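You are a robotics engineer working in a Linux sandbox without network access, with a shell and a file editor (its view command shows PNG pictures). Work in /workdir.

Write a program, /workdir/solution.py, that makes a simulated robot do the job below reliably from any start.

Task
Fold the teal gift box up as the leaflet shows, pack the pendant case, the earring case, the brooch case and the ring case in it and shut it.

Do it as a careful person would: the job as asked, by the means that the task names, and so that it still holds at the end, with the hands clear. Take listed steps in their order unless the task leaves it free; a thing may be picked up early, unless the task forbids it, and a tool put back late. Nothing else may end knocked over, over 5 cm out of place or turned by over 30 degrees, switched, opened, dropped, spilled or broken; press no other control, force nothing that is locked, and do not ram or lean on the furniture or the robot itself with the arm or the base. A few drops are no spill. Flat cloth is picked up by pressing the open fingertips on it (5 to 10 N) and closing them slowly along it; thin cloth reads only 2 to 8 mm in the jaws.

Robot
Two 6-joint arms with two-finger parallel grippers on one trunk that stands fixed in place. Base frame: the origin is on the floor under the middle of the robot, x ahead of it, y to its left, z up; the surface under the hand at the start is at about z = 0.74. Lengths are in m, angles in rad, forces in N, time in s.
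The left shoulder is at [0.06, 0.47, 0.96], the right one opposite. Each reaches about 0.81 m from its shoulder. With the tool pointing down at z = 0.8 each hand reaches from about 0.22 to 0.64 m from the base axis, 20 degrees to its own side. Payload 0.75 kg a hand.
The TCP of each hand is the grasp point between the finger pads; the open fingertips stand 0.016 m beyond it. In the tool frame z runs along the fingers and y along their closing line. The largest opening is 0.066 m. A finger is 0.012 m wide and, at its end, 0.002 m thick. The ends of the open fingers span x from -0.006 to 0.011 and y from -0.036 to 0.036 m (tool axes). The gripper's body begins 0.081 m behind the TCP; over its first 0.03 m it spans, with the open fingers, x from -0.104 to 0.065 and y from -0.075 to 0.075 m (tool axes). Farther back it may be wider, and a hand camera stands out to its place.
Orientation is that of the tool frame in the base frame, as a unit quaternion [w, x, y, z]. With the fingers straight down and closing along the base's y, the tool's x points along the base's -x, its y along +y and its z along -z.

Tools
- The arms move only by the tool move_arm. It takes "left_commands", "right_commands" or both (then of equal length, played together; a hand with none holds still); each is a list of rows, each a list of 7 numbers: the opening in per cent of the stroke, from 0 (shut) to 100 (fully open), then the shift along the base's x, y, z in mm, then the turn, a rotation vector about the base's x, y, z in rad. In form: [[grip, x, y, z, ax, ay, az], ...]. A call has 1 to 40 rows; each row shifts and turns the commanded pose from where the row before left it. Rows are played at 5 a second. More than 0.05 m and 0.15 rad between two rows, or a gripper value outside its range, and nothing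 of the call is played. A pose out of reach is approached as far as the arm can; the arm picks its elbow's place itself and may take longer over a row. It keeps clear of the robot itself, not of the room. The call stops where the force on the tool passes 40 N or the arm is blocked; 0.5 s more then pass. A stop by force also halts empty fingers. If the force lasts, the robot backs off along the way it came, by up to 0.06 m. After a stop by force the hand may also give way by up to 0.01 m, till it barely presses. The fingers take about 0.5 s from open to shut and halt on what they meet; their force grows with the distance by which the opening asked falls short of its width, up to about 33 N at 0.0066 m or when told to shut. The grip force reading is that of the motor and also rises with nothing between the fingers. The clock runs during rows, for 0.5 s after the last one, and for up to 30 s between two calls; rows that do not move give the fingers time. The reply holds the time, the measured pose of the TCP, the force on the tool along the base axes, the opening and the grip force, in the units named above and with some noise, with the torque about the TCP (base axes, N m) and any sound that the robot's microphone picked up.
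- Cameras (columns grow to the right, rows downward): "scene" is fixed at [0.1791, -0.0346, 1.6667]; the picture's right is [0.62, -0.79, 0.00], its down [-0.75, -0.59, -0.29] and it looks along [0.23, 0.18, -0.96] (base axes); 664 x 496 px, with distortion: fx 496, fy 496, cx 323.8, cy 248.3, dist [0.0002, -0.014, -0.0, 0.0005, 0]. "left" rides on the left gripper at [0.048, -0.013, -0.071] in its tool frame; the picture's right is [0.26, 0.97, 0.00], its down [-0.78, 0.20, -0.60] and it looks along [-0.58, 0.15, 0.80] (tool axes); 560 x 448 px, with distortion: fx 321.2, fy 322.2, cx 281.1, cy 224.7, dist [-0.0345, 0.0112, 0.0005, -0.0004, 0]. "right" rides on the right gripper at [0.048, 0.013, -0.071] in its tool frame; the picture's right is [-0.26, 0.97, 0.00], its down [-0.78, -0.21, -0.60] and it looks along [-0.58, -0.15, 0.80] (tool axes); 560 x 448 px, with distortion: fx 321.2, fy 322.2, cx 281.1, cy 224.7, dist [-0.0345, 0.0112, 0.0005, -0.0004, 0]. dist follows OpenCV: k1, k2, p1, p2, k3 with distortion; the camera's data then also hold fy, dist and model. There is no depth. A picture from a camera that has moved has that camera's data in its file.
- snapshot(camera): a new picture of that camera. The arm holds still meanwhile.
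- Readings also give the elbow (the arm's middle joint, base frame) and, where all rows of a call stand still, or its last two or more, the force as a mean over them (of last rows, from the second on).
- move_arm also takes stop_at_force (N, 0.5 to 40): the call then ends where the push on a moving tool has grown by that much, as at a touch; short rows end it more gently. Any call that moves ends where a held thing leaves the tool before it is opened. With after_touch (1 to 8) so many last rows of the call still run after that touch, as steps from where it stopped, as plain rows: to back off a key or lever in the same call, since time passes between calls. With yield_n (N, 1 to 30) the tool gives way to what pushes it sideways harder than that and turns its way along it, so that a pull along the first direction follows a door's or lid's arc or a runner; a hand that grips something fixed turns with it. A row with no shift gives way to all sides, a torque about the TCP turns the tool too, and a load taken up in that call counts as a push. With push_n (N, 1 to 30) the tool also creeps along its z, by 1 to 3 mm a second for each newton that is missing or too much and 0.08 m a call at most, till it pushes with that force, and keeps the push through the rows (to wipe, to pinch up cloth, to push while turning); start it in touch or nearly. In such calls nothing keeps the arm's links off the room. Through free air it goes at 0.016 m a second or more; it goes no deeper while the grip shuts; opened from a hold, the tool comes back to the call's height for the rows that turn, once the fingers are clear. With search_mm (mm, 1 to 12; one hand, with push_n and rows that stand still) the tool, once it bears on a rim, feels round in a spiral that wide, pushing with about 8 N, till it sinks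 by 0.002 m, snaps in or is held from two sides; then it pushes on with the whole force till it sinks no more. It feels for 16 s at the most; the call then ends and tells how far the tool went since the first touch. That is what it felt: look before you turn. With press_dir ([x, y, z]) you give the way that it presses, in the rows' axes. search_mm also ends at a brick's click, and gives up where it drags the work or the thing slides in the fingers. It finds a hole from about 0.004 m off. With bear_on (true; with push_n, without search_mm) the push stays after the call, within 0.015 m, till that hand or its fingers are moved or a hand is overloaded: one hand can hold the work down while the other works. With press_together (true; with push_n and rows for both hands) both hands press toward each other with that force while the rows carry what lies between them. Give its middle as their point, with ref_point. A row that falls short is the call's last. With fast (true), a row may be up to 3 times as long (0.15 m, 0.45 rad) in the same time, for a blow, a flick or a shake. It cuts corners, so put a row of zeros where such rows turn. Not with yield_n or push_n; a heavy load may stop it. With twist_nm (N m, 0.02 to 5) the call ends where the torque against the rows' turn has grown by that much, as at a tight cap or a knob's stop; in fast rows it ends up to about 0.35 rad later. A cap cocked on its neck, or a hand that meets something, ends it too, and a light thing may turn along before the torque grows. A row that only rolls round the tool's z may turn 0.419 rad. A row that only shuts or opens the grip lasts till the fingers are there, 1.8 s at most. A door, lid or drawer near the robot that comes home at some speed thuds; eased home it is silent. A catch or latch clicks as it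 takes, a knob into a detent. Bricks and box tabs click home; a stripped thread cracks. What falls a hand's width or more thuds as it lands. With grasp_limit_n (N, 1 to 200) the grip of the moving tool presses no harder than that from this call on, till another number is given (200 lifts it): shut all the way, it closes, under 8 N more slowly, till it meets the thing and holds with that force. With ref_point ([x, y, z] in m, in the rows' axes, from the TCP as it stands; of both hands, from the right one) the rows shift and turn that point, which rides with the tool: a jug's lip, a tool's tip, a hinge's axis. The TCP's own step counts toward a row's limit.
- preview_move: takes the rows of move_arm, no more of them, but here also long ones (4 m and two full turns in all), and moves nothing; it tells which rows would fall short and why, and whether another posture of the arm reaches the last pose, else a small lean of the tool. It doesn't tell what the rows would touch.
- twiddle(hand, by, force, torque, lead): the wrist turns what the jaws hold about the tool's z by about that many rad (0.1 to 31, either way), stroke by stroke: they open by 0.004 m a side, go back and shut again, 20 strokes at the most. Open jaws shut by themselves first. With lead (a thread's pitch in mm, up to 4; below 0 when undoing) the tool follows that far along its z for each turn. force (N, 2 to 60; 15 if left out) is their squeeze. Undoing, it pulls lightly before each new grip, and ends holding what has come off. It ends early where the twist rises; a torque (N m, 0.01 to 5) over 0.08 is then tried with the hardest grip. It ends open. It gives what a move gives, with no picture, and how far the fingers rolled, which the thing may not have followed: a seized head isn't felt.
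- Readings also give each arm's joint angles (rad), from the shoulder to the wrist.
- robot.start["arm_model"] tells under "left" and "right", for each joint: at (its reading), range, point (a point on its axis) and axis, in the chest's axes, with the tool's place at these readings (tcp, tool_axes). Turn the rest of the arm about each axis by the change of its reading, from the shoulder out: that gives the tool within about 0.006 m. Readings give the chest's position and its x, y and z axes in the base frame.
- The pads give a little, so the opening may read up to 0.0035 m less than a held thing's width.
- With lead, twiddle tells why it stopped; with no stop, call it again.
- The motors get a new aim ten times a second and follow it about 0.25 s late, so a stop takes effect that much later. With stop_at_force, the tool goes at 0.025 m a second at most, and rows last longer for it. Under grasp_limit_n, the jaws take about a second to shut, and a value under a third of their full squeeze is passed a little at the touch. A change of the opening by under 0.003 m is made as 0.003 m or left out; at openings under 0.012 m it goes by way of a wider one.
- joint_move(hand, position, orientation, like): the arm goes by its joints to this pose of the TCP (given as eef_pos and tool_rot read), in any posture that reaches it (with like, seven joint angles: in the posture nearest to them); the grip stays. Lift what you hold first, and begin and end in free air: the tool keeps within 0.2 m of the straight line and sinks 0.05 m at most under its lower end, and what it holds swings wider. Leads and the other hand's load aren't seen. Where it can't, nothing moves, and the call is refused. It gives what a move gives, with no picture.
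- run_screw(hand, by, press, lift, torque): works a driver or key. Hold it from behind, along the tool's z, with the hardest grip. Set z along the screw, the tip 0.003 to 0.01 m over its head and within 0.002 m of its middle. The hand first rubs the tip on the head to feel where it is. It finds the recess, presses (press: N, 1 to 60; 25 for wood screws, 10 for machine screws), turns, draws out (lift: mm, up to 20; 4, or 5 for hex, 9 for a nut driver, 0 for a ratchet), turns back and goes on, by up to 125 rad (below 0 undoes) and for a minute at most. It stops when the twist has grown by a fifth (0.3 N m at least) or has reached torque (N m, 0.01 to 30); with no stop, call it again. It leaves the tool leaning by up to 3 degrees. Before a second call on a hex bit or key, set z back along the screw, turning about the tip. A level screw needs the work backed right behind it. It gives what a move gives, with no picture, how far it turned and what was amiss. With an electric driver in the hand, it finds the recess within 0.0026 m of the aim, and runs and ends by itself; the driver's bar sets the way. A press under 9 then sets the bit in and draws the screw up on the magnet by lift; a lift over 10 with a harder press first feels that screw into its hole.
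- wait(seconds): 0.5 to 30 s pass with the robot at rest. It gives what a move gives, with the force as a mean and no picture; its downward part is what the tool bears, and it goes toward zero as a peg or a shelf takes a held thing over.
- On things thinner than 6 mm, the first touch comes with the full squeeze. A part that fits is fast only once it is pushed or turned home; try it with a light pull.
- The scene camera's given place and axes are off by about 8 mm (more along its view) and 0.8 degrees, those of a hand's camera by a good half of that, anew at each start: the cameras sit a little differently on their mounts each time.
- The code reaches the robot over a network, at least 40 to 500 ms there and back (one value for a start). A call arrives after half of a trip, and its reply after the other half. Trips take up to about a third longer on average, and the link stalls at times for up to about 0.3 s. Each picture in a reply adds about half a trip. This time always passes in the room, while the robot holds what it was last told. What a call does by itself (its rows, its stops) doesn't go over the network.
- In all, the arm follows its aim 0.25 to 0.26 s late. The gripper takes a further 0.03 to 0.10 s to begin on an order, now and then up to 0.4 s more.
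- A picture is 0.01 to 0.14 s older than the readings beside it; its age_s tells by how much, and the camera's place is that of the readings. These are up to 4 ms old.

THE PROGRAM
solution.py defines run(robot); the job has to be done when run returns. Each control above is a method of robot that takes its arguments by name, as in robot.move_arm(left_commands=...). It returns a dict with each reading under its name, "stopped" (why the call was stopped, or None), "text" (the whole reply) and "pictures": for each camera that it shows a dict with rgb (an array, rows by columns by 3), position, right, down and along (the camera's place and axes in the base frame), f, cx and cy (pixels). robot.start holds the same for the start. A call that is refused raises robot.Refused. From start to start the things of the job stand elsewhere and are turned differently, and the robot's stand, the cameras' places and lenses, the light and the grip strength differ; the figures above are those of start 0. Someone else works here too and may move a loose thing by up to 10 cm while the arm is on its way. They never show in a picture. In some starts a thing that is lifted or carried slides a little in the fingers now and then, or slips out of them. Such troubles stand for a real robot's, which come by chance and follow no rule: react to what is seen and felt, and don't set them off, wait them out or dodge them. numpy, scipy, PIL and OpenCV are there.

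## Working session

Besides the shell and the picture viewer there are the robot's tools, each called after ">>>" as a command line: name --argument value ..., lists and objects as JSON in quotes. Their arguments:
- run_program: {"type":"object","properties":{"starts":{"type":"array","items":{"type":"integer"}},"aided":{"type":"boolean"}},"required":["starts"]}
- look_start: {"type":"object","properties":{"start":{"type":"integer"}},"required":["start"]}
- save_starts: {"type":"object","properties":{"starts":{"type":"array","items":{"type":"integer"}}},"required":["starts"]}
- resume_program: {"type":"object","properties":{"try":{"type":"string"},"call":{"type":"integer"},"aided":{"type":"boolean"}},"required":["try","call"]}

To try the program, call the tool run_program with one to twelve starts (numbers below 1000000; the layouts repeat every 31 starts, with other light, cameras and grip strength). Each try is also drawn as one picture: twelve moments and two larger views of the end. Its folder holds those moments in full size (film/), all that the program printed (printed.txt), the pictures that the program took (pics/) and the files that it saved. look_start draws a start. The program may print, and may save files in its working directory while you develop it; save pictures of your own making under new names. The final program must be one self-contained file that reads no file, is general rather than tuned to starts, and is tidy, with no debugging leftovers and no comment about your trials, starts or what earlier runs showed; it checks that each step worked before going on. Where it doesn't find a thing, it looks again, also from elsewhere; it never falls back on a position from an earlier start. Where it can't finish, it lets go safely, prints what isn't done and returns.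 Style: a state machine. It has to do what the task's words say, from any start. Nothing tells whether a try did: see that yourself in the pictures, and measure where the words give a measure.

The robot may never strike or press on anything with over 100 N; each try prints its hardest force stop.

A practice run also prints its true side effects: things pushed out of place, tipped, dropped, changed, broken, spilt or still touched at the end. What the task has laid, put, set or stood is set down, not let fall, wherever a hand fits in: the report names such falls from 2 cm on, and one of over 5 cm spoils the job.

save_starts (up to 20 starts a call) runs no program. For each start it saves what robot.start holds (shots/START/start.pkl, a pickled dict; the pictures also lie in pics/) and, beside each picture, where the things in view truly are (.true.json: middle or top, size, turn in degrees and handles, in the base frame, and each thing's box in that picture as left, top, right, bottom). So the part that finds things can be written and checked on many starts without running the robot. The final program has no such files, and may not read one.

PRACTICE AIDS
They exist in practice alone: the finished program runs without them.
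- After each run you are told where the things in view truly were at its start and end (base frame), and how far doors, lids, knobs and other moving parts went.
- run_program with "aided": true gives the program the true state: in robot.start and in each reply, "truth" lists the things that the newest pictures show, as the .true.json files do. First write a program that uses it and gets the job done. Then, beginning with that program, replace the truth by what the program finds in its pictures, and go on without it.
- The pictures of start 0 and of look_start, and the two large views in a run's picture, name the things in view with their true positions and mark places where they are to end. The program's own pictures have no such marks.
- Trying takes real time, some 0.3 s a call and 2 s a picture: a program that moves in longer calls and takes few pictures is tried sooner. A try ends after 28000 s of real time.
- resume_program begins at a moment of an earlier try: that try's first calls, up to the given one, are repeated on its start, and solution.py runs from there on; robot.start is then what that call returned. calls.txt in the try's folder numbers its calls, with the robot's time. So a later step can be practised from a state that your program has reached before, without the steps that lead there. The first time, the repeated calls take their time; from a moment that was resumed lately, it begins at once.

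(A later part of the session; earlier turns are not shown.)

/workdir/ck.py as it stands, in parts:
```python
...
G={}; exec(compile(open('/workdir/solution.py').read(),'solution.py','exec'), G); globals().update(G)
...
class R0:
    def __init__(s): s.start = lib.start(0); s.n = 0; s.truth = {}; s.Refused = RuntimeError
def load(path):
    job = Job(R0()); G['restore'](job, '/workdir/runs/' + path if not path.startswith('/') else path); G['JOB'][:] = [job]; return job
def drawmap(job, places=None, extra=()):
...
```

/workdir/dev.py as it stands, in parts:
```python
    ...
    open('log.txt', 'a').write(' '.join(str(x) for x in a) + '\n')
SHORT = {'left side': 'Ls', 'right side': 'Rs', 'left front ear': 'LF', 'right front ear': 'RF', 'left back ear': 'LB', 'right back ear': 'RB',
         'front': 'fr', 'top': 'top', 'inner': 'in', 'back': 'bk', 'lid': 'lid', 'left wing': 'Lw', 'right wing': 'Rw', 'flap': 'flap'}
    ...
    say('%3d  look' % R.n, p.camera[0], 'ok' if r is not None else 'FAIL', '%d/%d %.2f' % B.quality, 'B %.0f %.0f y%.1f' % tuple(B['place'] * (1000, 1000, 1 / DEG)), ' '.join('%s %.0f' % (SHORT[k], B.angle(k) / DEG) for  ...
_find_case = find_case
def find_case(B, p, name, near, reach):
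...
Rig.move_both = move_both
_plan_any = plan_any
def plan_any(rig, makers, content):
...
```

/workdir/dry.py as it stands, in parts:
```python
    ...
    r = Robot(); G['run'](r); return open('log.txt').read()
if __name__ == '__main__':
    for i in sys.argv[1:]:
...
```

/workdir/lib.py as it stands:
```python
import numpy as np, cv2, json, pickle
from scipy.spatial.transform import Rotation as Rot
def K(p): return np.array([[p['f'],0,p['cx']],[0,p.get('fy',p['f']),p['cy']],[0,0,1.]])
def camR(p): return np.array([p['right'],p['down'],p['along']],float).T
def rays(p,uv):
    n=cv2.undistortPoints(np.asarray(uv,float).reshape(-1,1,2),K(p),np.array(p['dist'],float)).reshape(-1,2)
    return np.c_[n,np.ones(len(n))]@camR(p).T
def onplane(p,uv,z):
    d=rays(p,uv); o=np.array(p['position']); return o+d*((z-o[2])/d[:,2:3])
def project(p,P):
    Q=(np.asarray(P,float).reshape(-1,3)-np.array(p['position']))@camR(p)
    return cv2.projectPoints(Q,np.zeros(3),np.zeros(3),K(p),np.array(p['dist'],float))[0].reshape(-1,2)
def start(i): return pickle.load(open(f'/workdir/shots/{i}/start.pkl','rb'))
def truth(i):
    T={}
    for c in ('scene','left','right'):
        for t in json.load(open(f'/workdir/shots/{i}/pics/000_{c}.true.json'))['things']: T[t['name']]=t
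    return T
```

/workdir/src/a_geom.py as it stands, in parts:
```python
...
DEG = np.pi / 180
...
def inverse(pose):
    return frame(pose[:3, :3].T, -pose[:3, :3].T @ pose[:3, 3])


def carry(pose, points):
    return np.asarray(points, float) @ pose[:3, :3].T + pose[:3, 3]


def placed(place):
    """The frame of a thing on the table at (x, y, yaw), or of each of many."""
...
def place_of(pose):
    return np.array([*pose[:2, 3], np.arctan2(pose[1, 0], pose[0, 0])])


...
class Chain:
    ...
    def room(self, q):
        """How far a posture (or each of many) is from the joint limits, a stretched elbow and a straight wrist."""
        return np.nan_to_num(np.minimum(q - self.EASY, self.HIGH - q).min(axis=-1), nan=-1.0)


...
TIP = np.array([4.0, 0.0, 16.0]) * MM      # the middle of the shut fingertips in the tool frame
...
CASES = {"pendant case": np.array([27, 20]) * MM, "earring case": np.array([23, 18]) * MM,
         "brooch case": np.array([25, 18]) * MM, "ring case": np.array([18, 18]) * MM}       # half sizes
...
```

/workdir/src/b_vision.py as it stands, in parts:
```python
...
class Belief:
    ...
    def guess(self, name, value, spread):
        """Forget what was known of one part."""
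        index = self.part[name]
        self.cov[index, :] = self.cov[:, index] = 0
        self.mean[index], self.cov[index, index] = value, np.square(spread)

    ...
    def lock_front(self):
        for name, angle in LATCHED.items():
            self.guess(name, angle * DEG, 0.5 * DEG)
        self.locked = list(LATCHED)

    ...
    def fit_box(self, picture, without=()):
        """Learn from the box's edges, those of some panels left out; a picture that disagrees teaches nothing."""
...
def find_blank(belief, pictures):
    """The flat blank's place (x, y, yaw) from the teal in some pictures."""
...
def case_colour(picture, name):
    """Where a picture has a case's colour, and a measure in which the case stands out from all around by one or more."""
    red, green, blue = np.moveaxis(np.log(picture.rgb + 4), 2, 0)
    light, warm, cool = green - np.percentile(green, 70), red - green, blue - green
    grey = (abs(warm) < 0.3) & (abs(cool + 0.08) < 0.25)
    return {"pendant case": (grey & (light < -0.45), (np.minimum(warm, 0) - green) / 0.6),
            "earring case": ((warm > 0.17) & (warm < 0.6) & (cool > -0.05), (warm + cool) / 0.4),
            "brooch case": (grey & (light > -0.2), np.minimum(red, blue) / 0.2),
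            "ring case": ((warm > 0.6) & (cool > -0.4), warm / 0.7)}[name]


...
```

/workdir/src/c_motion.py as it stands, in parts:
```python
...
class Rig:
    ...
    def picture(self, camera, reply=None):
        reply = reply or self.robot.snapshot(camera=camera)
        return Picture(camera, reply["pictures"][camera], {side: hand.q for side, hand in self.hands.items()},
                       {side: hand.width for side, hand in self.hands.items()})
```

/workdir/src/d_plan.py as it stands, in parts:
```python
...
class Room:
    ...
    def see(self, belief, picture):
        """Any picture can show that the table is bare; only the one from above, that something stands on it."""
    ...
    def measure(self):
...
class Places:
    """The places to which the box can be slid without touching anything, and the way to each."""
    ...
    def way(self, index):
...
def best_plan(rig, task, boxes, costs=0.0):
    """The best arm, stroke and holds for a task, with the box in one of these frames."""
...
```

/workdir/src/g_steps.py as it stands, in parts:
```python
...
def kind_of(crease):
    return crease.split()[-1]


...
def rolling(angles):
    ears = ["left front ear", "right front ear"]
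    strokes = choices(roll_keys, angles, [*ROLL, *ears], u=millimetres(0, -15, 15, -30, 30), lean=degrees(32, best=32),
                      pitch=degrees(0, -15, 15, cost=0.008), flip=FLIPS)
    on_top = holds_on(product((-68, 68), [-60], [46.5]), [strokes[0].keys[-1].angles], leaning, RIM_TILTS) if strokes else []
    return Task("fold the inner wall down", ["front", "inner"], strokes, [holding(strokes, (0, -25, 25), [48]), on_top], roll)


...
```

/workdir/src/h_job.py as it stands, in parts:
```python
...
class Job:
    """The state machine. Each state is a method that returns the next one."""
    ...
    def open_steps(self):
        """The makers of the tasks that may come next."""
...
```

View /workdir/m.jpg

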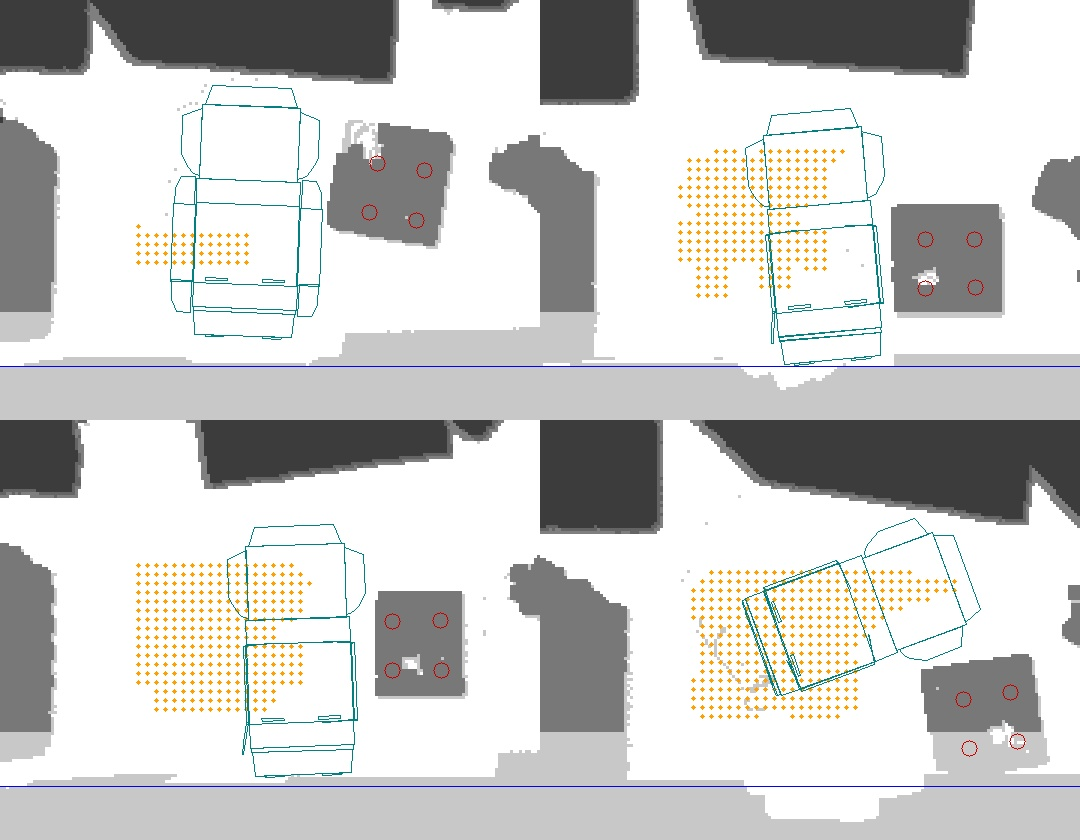

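```bash
cd /workdir && cat > po.py <<'EOF'
# planning only, over layouts, with nominal outcomes
from ck import *
import os
CACHE = {}
def cached(mk):
    if mk.func.__name__ == 'packing': return mk
    ang = mk.args[-1]; key = (mk.func.__name__, mk.args[:-1], tuple(round(a / DEG) for a in ang.values()))
    def f():
        if key not in CACHE: CACHE[key] = mk()
        return CACHE[key]
    return f
def setup(i):
    path = '/tmp/po_%d.pkl' % i
    r = R0(); r.start = lib.start(i); job = Job(r); rig = job.rig; B = rig.belief; room = rig.room
    if not os.path.exists(path):
        pics = [rig.picture(c, r.start) for c in ('left', 'right', 'scene')]
        B.guess('place', find_blank(B, pics), [0.02, 0.02, 0.06]); [B.fit_box(p) for p in pics]
        for p in pics: room.see(B, p)
        G['_find_case'] and None
        T = {**lib.truth(i)}; cases = {}
        for n in CASES:
            if n in T: cases[n] = np.r_[T[n]['centre'][:2], T[n]['yaw'] * DEG]
        ks = list(cases); assert len(ks) >= 3, (i, ks)
        if len(ks) == 3:
            m = [n for n in CASES if n not in cases][0]; N = list(CASES); j = N.index(m); opp = N[3 - j]
            cases[m] = sum(cases[n] for n in ks if n != opp) - cases[opp]; cases[m][2] = cases[opp][2]
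        c = np.mean([p[:2] for p in cases.values()], axis=0); d = cases['earring case'][:2] - cases['pendant case'][:2] + cases['ring case'][:2] - cases['brooch case'][:2]
        loc = carry(inverse(placed([*c, np.arctan2(d[1], d[0])])), room.cells)
        tray = (abs(loc[:, :2]) < 0.08).all(axis=1)
        x, y = room.cells[:, :2].T; ty = T.get('polishing cloth', {}).get('centre', [0.458, -0.37]); 
        room.bare |= (x < ty[0] + 0.17) & (y > ty[1] + 0.13) & (y < ty[1] + 0.8); room.bare &= ~tray
        pickle.dump((B['place'], room.bare, cases), open(path, 'wb'))
    place, room.bare, room.cases = pickle.load(open(path, 'rb')); rig.belief.__init__(); B.guess('place', place, 0.001); room.measure()
    for h in rig.hands.values(): h.chain = B.chains[h.side]
    return job
AFTER = {'side': 82, 'ear': 86, 'wing': 98, 'flap': 65, 'back': 30}
def apply(job, P):
    B = job.rig.belief; n = P.task.name; c = P.task.creases
    def put(**k):
        for a, v in k.items(): B.guess(a, v * DEG, 0.01)
    if n.startswith('lift'): put(**{c[0]: 20}) if c[0] != 'inner' else put(front=8, top=8, inner=14)
    elif n == 'fold the front up': put(front=38, top=10, inner=14)
    elif n.startswith('crease'): put(front=35, top=14, inner=37)
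    elif 'inner wall down' in n: B.lock_front()
    elif n.startswith('pack'): B.packed[n[9:]] = P.stroke.make.args[0]
    elif n.startswith('shut'): put(back=87, lid=94, flap=86)
    else:
        put(**{c[0]: AFTER[kind_of(c[0])]})
        if 'side' in c[0]: put(**{c[0].replace('side', 'front ear'): -8, c[0].replace('side', 'back ear'): -8})
def abbr(n):
    w = n.split(); s = ' '.join(w[2:]).replace(' up', '').replace(' in', '') if w[0] != 'pack' else w[2][:1]
    return {'lift': '^', 'fold': '', 'crease': 'crimp', 'raise': '', 'pack': '+', 'shut': 'shut'}[w[0]] + {'the': ''}.get(s, SHORT.get(s, 'roll' if 'down' in s else 'bk' if 'back' in s else '' if w[0] in ('crease', 'shut') else s))
def play(i, stop=None, verbose=False):
    job = setup(i); G['JOB'][:] = [job]; rig = job.rig; G['locate'] = lambda *a: None; out = []; hauls = 0; t = time.time(); worst = 1
    for _ in range(60):
        steps = [cached(m) for m in job.open_steps()]
        if not steps: break
        if stop and stop in steps[0]().name: return job
        try: P, way = G['_plan_any'](rig, steps, job.content() if hasattr(job, 'content') else (0.05 if job.hauls == 0 else -1))
        except Trouble as e: out.append('FAIL ' + str(e)[23:]); break
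        if way:
            job.hauls += 1; hauls += 1; out.append('>(%.0f,%.0f,%.0f)' % tuple(way[-1] * (100, 100, 1 / DEG))); rig.belief.guess('place', way[-1], 0.001); continue
        job.hauls = 0; worst = min(worst, P.score)
        if verbose or not P.task.name.startswith(('lift', 'pack')) or P.score < 0.05: out.append('%s%s%.0f' % (abbr(P.task.name), {'left': '<', 'right': '|'}[P.side], 100 * P.score))
        if verbose: print(P.task.name, P.side, round(P.score, 2), [round(float(a), 3) for a in P.stroke.make.args if isinstance(a, (int, float))], [(h.make.func.__name__, np.round(carry(h.poses[-1], TIP) * 1000).astype(int).tolist(), [round(float(a) / DEG) for a in h.make.args if isinstance(a, (int, float))]) for h in P.holds])
        apply(job, P)
    job.out = out
    print(i, 'h%d' % hauls, 'min %.0f' % (100 * worst), '%.0fs' % (time.time() - t), ' '.join(out if os.environ.get('V') else out[-2:] if 'FAIL' in out[-1] else []), flush=True)
    return job
if __name__ == '__main__':
    for i in sys.argv[1:]: play(int(i))
EOF
cat > PO <<'EOF'
#!/bin/bash
cd /workdir; export OMP_NUM_THREADS=1 OPENBLAS_NUM_THREADS=1
python3 po.py $(seq 0 2 30) > po0.txt 2>&1 & python3 po.py $(seq 1 2 30) > po1.txt 2>&1; wait; sort -n po0.txt po1.txt
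EOF
chmod +x PO; time ./PO
```

```text
0 h2 min 17 10s RB<19 FAIL fold the left front ear in
1 h10 min 11 41s 
2 h11 min 5 40s 
3 h2 min 14 9s RB<15 FAIL fold the left front ear in
4 h2 min 9 5s RF|26 FAIL fold the left front ear in
5 h2 min 18 5s RF|27 FAIL fold the left front ear in
6 h9 min 9 37s 
7 h4 min 21 5s crimp<21 FAIL fold the inner wall down
8 h10 min 10 32s 
9 h9 min 8 32s 
10 h8 min 8 26s 
11 h10 min 13 31s 
12 h7 min -16 31s 
13 h8 min 6 34s 
14 h9 min 11 27s 
15 h6 min 19 24s 
16 h5 min 24 6s crimp<27 FAIL fold the inner wall down
17 h11 min -5 32s 
18 h4 min 22 13s RB<26 FAIL fold the left front ear in
19 h1 min 9 5s RB<30 FAIL fold the left front ear in
20 h10 min 1 28s 
21 h8 min 9 25s 
22 h3 min 20 8s RB<26 FAIL fold the left front ear in
23 h8 min -22 33s 
24 h10 min 14 25s 
25 h10 min 14 21s 
26 h5 min 18 7s crimp<22 FAIL fold the inner wall down
27 h4 min 13 7s crimp<23 FAIL fold the inner wall down
28 h11 min 17 33s >(31,11,-44) FAIL pack the earring case
29 h10 min 8 39s 
30 h2 min 20 5s RB<32 FAIL fold the left front ear in
real	5m55.670s
user	11m26.381s
sys	0m9.062s
```

```bash
cd /workdir && cat > t32.py <<'EOF'
from po import *
ims=[]
for i in (7,16,26,27,'069_start6/ck_281.pkl',0):
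    if i==0:
        job=setup(0); B=job.rig.belief
        for k in SHORT:
            if 'side' in k or 'ear' in k: B.guess(k,84*DEG,0.01)
        B.guess('front',35*DEG,0.01);B.guess('top',14*DEG,0.01);B.guess('inner',37*DEG,0.01)
    else: job=play(i,'inner wall down') if isinstance(i,int) else load(i)
    rig=job.rig; P=Places(rig); T=cached(job.open_steps()[0])(); ex=[]
    for name,h in (('floor',T.holds[:1]),('rim',T.holds[1:])):
        b=best_plan(rig,T._replace(holds=h),P.boxes); 
        print(i,name,round(b.score,2), b.task and (b.side, place_of(P.boxes[b.index])*(1000,1000,1/DEG), [(np.round(carry(h.poses[-1],TIP)*1000), [round(a/DEG) for a in h.make.args[1:]]) for h in b.holds]))
        if b.task and name=='rim': ex.append(P.boxes[b.index])
    ims.append(drawmap(job,P,ex))
cv2.imwrite('m.jpg', np.vstack([np.hstack(ims[:3]),np.hstack(ims[3:])]))
EOF
python3 t32.py
```

```text
7 floor 0.21 ('right', array([342.5, 104.2,  -4.8]), [(array([-1., 47.,  4.]), [40, 60, 90])])
7 rim 0.2 ('left', array([447.5, 104.2, -44.8]), [(array([ 68., -50.,  47.]), [55, -45, 90])])
16 floor 0.26 ('right', array([327.6,  87. ,   2.4]), [(array([-1., 47.,  4.]), [40, 60, 90])])
16 rim 0.18 ('left', array([417.6, 117. , -37.6]), [(array([ 68., -50.,  47.]), [55, -45, 90])])
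26 floor 0.25 ('right', array([305.2,  44.9,  -9.9]), [(array([ 0., 46.,  4.]), [40, 90, 90])])
26 rim 0.15 ('left', array([380.2, 164.9, -29.9]), [(array([ 68., -50.,  47.]), [55, -45, 90])])
27 floor 0.25 ('right', array([327.3,  92.3,   2.9]), [(array([-1., 47.,  4.]), [40, 60, 90])])
27 rim 0.16 ('left', array([372.3, 167.3, -27.1]), [(array([ 68., -50.,  46.]), [45, -45, 90])])
069_start6/ck_281.pkl floor 0.17 ('right', array([500.4,   3. ,  10.1]), [(array([-0., 44.,  6.]), [40, 90, 180])])
069_start6/ck_281.pkl rim 0.16 ('left', array([440.4, 138. , -29.9]), [(array([ 72., -53.,  47.]), [55, -75, 90])])
0 floor -inf None
0 rim -0.05 ('left', array([ 439.4,  218.2, -110.8]), [(array([ 64., -50.,  45.]), [45, -30, 90])])
```

View /workdir/m.jpg

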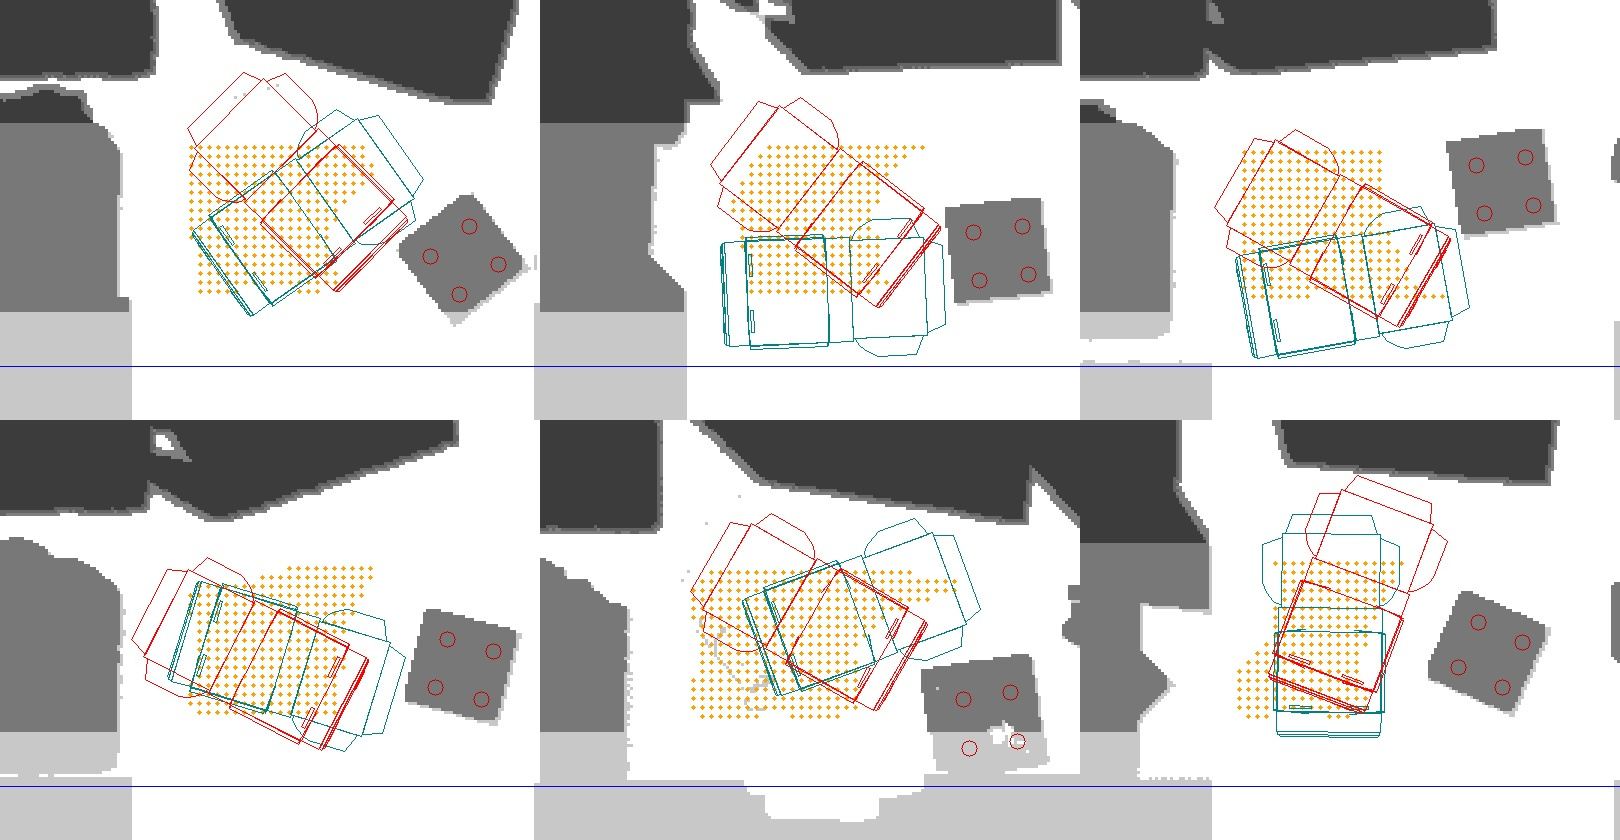

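```bash
cd /workdir; wc -l src/*.py; cat src/d_plan.py
```

```text
   344 src/a_geom.py
   447 src/b_vision.py
   260 src/c_motion.py
   298 src/d_plan.py
   239 src/e_strokes.py
   243 src/f_acts.py
   369 src/g_steps.py
   142 src/h_job.py
  2342 total


# ---------------------------------------------------------------- room for the hands and the box

class Hull:
    """A convex piece of the hand as half-spaces, with points along its edges."""

    def __init__(self, corners):
        hull = ConvexHull(corners)
        planes = np.unique(hull.equations.round(6), axis=0)
        self.normals, self.offsets = planes[:, :3], -planes[:, 3]
        on = abs(corners @ self.normals.T - self.offsets) < 1e-5
        self.points = np.concatenate([
            np.linspace(corners[i], corners[j], int(np.linalg.norm(corners[i] - corners[j]) / (2 * MM)) + 2)
            for i, j in combinations(hull.vertices, 2) if (on[i] & on[j]).sum() >= 2])

    def distance(self, points):
        return (points @ self.normals.T - self.offsets).max(axis=-1)


FINGERS = {s: Hull(finger_hull(s, 0.0)) for s in (1, -1)}
PALM_HULLS = [Hull(part) for part in PALM]
# The hand as balls (x, y, z, radius); those of the fingers move apart with them.
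PALM_BALLS = np.array([(0, y, -92, 40) for y in (-50, 0, 50)] + [(0, 0, z, 42) for z in (-140, -190)]
                      + [(-78, 0, -107, 40), (46, 0, -82, 32)]) * MM
FINGER_BALLS = np.array([(4, 2, 6, 11), (2, 7, -14, 18), (0, 14, -45, 27)]) * MM
BODY_X, BODY_Z = 0.188, 0.855              # the robot's own platform reaches this far and this high
SIDES = ("left", "right")
OTHER = {"left": "right", "right": "left"}


def finger_points(finger, opening):
    return FINGERS[finger].points + finger * opening / 2 * EY


def hand_balls(pose, opening):
    balls = np.concatenate([PALM_BALLS] + [(FINGER_BALLS + (0, opening / 2, 0, 0)) * (1, s, 1, 1) for s in (1, -1)])
    return np.c_[carry(pose, balls[:, :3]), balls[:, 3]]


def balls_apart(a, b):
    """The least gap between two sets of balls; b may be a stack of such sets."""
    gaps = cdist(a[:, :3], b.reshape(-1, 4)[:, :3]) - a[:, 3:] - b.reshape(-1, 4)[:, 3]
    return gaps.min(axis=0).reshape(b.shape[:-1]).min(axis=-1)


def hand_corners(pose, opening):
    return carry(pose, np.concatenate(PALM + [finger_hull(s, opening)[:8] for s in (1, -1)]))


def card_points(angles, panels=PANELS):
    """Points all over these panels, in the box frame."""
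    frames = panel_frames(np.eye(4), angles)
    return np.concatenate([np.empty((0, 3))] + [carry(frames[s.panel], s.cloud) for s in SOLIDS if s.panel in panels])


def clearance(pose, opening, for_palm, for_fingers):
    """The least gap from a hand's palm to one set of points on the card and from its fingers to another."""
    palm, fingers = (carry(inverse(pose), points) for points in (for_palm, for_fingers))
    palm, fingers = palm[palm[:, 2] < -0.05], fingers[(abs(fingers) < 0.08).all(axis=1)]
    gaps = [hull.distance(palm) for hull in PALM_HULLS]
    gaps += [hull.distance(fingers - s * opening / 2 * EY) for s, hull in FINGERS.items()]
    return np.concatenate(gaps).min(initial=0.02) - CARD / 2


class Room:
    """Which of the table is bare, and how high the things on the rest of it may be."""

    CELL, CORNER, SHAPE = 5 * MM, np.array([0.0, -0.7]), (190, 300)
    TALL, BESIDE, LOW = 0.13, 0.05, 0.022
    NEAR_EDGE, FAR = 0.27, 0.6

    def __init__(self):
        self.cells = np.c_[np.indices(self.SHAPE).reshape(2, -1).T * self.CELL + self.CORNER,
                           np.full(np.prod(self.SHAPE), TABLE_Z)]
        self.bare = np.zeros(len(self.cells), bool)
        self.cases = {}                        # where each case was last seen outside the box
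        self.measure()

    def see(self, belief, picture):
        """Any picture can show that the table is bare; only the one from above, that something stands on it."""
        pose = belief.camera(picture)
        pixels, depth = picture.pixels(pose, self.cells)
        seen = (depth > 0.05) & picture.inside(pixels) & ~picture.at(belief.hidden(picture, pose, 6), pixels)
        seen &= ~picture.at(picture.is_teal, pixels)
        colour = np.log(picture.at(picture.rgb, pixels) + 4)
        tint = colour[:, ::2] - colour[:, 1:2]
        card = carry(belief.box(), card_points(belief.angles()))
        near_card = cKDTree(card).query(self.cells, distance_upper_bound=0.05)[0]
        wood = seen & (near_card > 0.015) & (near_card < 0.05) & (tint[:, 0] - tint[:, 1] > 0.3)
        if wood.sum() > 50:
            table = np.linalg.norm(tint - np.median(tint[wood], axis=0), axis=1) < 0.2
            self.bare |= seen & table
            if picture.camera == "scene":
                self.bare &= ~seen | table | (colour.max(axis=1) < np.median(colour[wood, 0]) - 0.6)
        self.bare |= near_card < 9 * MM
        self.measure()

    def measure(self):
        taken = ~self.bare & (self.cells[:, 0] > self.NEAR_EDGE)
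        taken = cv2.morphologyEx(taken.reshape(self.SHAPE).astype(np.uint8), cv2.MORPH_OPEN, np.ones((4, 4), np.uint8))
        heights = np.where(self.cells[:, 0] > self.FAR, self.TALL, self.BESIDE)
        for place in self.cases.values():
            heights[np.linalg.norm(self.cells[:, :2] - place[:2], axis=1) < 0.11] = self.LOW
        self.heights = cv2.dilate(taken * heights.reshape(self.SHAPE), np.ones((5, 5), np.uint8))
        outside, inside = (cv2.distanceTransform(mask, cv2.DIST_L2, 5) for mask in (1 - taken, taken))
        self.distances = (outside - inside) * self.CELL

    def at(self, grid, points):
        index = np.round((points[..., :2] - self.CORNER) / self.CELL).astype(int)
        return grid[np.clip(index[..., 0], 0, self.SHAPE[0] - 1), np.clip(index[..., 1], 0, self.SHAPE[1] - 1)]

    def hand_fits(self, corners):
        """Whether a hand with these corners (or each of many) is clear of the things around and of the robot."""
        height = self.at(self.heights, corners)
        return (((corners[..., 2] > TABLE_Z + height + 0.01) | (height == 0))
                & ((corners[..., 0] > BODY_X) | (corners[..., 2] > BODY_Z))).all(axis=-1)


# ---------------------------------------------------------------- choosing a stroke, an arm and a place
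# Strokes are given in the box frame, so that they follow the box when it is seen to have moved.

class Stroke:
    """One way to do a step: make(angles) gives its keys for the creases as they are."""

    def __init__(self, make, angles, cost=0.0, sides=SIDES):
        self.make, self.cost, self.sides = make, cost, sides
        keys = make(angles)
        self.keys = [keys[i] for i in np.unique(np.linspace(0, len(keys) - 1, 7).round().astype(int))]
        self.poses = np.array([key.pose for key in self.keys])
        self.wrists = self.poses[:, :3, 3] - Chain.HAND * self.poses[:, :3, 2]
        self.corners = np.concatenate([hand_corners(key.pose, key.opening) for key in self.keys])
        self.balls = np.concatenate([hand_balls(key.pose, key.opening) for key in self.keys])

    def is_clear(self, touched):
        """Whether the hand keeps off the table and the card; the fingers may touch the named panels."""
        rest = [name for name in PANELS if name not in touched]
        return all(hand_corners(key.pose, 0.0)[:8 * len(PALM), 2].min() > 0.015
                   and clearance(key.pose, key.opening, card_points(key.angles), card_points(key.angles, rest)) > 2 * MM
                   for key in self.keys)

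    def ease(self, rig, side, boxes):
        """How well an arm can play the stroke with the box in each of these frames; -inf where it cannot."""
        chain = rig.hands[side].chain
        q = chain.joints(boxes[:, None] @ self.poses) - rig.belief[side][:6]
        room = chain.room(q).min(axis=1)
        able = (side in self.sides) & (room > 0.08) & (abs(np.diff(q, axis=1)).max(axis=(1, 2), initial=0) < 1.5)
        able[able] = rig.room.hand_fits(spread_over(boxes[able], self.corners))
        return np.where(able, np.minimum(room, 0.4) - self.cost, -np.inf)


def pressing(spot, lean, heading, spin, angles):
    """The key at which the shut fingers stand on a spot of the box frame."""
    rot = turn(heading * EZ) @ turn(lean * EY) @ turn(spin * EZ) @ DOWN
    tip = np.r_[finger_hull(1, 0)[:4], finger_hull(-1, 0)[:4]]
    low = tip[tip @ rot[2] < (tip @ rot[2]).min() + 0.3 * MM].mean(axis=0)
    return [Key(frame(rot, spot - rot @ low), 0.0, angles=angles)]


def laid_over(pose, edge):
    """The pose, shifted so that the shut fingers lie across an edge along x, their tips reaching beyond it."""
    pose = shifted(pose, (edge[1] + 6 * MM - carry(pose, finger_hull(1, 0)[:4] * (1, 0, 1))[:, 1].min()) * EY)
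    points = carry(pose, np.r_[finger_points(1, 0), finger_points(-1, 0)])
    over = points[abs(points[:, 1] - edge[1]) < MM]
    return shifted(pose, (edge - over[over[:, 2].argmin()]) * (1, 0, 1))


def leaning(spot, lean, heading, spin, angles):
    """The key at which the shut fingers lie across the inner edge of the front wall's top."""
    return [key._replace(pose=laid_over(key.pose, spot)) for key in pressing(spot, lean, heading, spin, angles)]


TILTS = [(0, 0), *product((20, 40), range(0, 360, 30))]
RIM = np.array([0, -58.4, 44])             # the inner edge of the latched front wall's top, in mm
RIM_TILTS = list(product((45, 55), range(-150, -29, 15)))


def holds_on(spots, stages, make=pressing, tilts=TILTS):
    """Ways to press on one of these spots (in mm) that keep clear of the card in all these stages of folding."""
    spots = np.array(list(spots)) * MM
    points = np.concatenate([card_points(angles) for angles in stages])
    points = points[points[:, 2] > spots[0, 2] + 3 * MM]
    holds = [Stroke(partial(make, spot, lean * DEG, heading * DEG, spin * DEG), stages[0], lean / 300)
             for spot, (lean, heading), spin in product(spots, tilts, (0, 90, 180, 270))]
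    return [hold for hold in holds if hold.corners[:8 * len(PALM), 2].min() > 0.015
            and clearance(hold.poses[0], 0.0, points, points) > 4 * MM]


# A task is one step of the job: the strokes that could do it, lists of holds of which the other hand needs one each,
# and the procedure that plays them.
Task = namedtuple("Task", "name creases strokes holds perform")
Plan = namedtuple("Plan", "score task side stroke holds index", defaults=(None,) * 5)


def standing_walls(angles):
    walls = [name for name in ("left side", "right side") if 60 * DEG < angles[name] < 110 * DEG]
    return walls + ["front"] if is_latched(angles) else walls


def is_latched(angles):
    return angles["front"] > 78 * DEG and angles["top"] + angles["inner"] > 140 * DEG


class Places:
    """The places to which the box can be slid without touching anything, and the way to each."""

    STEP = np.array([0.015, 0.015, 10 * DEG])

    def __init__(self, rig):
        now, may_turn = rig.belief["place"], standing_walls(rig.belief.angles())
        counts = [np.arange(np.ceil((low - at) / step), (high - at) / step)
                  for low, high, at, step in zip((0.27, -0.05), (0.56, 0.42), now, self.STEP)]
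        counts = [np.union1d(steps, [0]) for steps in counts] + [np.arange(-19, 20) if may_turn else [0]]
        cells = np.stack(np.meshgrid(*counts, indexing="ij"), axis=-1)
        self.places, here = now + cells * self.STEP, (cells == 0).all(axis=-1)
        points = card_points(rig.belief.angles())
        rim = np.concatenate([np.linspace(a, b, int(np.linalg.norm(b - a) / 0.015) + 1, endpoint=False)
                              for hull in [points[ConvexHull(points[:, :2]).vertices]]
                              for a, b in zip(hull, np.roll(hull, -1, axis=0))])
        rim = spread_over(placed(self.places.reshape(-1, 3)), rim)
        space = np.minimum(rig.room.at(rig.room.distances, rim), rim[..., 0] - BODY_X).min(axis=1).reshape(here.shape)
        self.steps = np.where(here, 0.0, np.inf)
        for step in range(1, here.size):
            free = space >= min(0.012, space[here][0] + 3 * MM * (step - 2))
            reached = binary_dilation(np.isfinite(self.steps), np.ones((3, 3, 3))) & free & np.isinf(self.steps)
            if not reached.any():
                break
            self.steps[reached] = step
        self.cells = np.argwhere(np.isfinite(self.steps))
        self.boxes = placed(self.places[tuple(self.cells.T)])
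        self.costs = 0.03 * self.steps[tuple(self.cells.T)]

    def way(self, index):
        cell, home, way = self.cells[index], np.argwhere(self.steps == 0)[0], []
        while self.steps[tuple(cell)] > 0:
            way.insert(0, self.places[tuple(cell)])
            nearer = self.cells[(abs(self.cells - cell).max(axis=1) == 1)
                                & (self.steps[tuple(self.cells.T)] < self.steps[tuple(cell)])]
            aim = cell + (home - cell) / self.steps[tuple(cell)]
            cell = min(nearer, key=lambda near: np.linalg.norm(near - aim))
        return way


def arms_cross(left, right):
    """Whether with the wrists at these points one hand would stand in the way of the other's forearm."""
    crossed = left[..., 1] < right[..., 1] - 0.06
    for side, own, other in (("left", left, right), ("right", right, left)):
        way, apart = unit((Chain(side).shoulder - own)[..., :2]), (other - own)[..., :2]
        along = (apart * way).sum(axis=-1)
        crossed |= (along > 0) & ((apart ** 2).sum(axis=-1) - along ** 2 < 0.085 ** 2)
    return crossed


def best_plan(rig, task, boxes, costs=0.0):
    """The best arm, stroke and holds for a task, with the box in one of these frames."""
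    best = Plan(-np.inf)
    if not (task.strokes and all(task.holds)):
        return best
    balls, wrists = ([np.array([getattr(hold, part) for hold in holds]) for holds in task.holds]
                     for part in ("balls", "wrists"))
    fits = [[balls_apart(stroke.balls, group) > 0.012 for group in balls] for stroke in task.strokes]
    for side in SIDES:
        ease = np.array([stroke.ease(rig, side, boxes) for stroke in task.strokes]) - costs
        places = np.argsort(-ease.max(axis=0))[:1500]
        places = places[np.isfinite(ease.max(axis=0)[places])]
        holding = [np.array([hold.ease(rig, OTHER[side], boxes[places]) for hold in holds]) for holds in task.holds]
        for stroke, own, fit in zip(task.strokes, ease[:, places], fits):
            tables = [np.where(row[:, None], table, -np.inf) for row, table in zip(fit, holding)]
            hope = 0.6 * own + 0.4 * np.min([table.max(axis=0) for table in tables] or [own], axis=0)
            for j in np.argsort(-hope)[:200]:
                if hope[j] <= best.score:
                    break
                box, columns = boxes[places[j]], []
                for table, theirs in zip(tables, wrists):
                    pair = {side: carry(box, stroke.wrists), OTHER[side]: carry(box, theirs[:, -1:])}
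                    columns.append(np.where(arms_cross(**pair).any(axis=1), -np.inf, table[:, j]))
                score = 0.6 * own[j] + 0.4 * min([column.max() for column in columns] or [own[j]])
                if score > best.score:
                    best = Plan(score, task, side, stroke,
                                [holds[column.argmax()] for holds, column in zip(task.holds, columns)], places[j])
    return best


def plan_any(rig, makers, content):
    """A plan for one of some tasks, and the way along which to slide the box first if no plan reaches this score."""
    tasks, best = [], Plan(-np.inf)
    for make in makers:
        tasks.append(make())
        best = max(best, best_plan(rig, tasks[-1], rig.belief.box()[None]), key=lambda plan: plan.score)
        if best.score > content:
            return best, []
    places = Places(rig)
    moved = max((best_plan(rig, task, places.boxes, places.costs) for task in tasks), key=lambda plan: plan.score)
    if moved.score > best.score + 0.06:
        return moved, places.way(moved.index)
    if best.task is None:
        raise Trouble(f"no hand finds a way to {tasks[0].name}")
    return best, []
```

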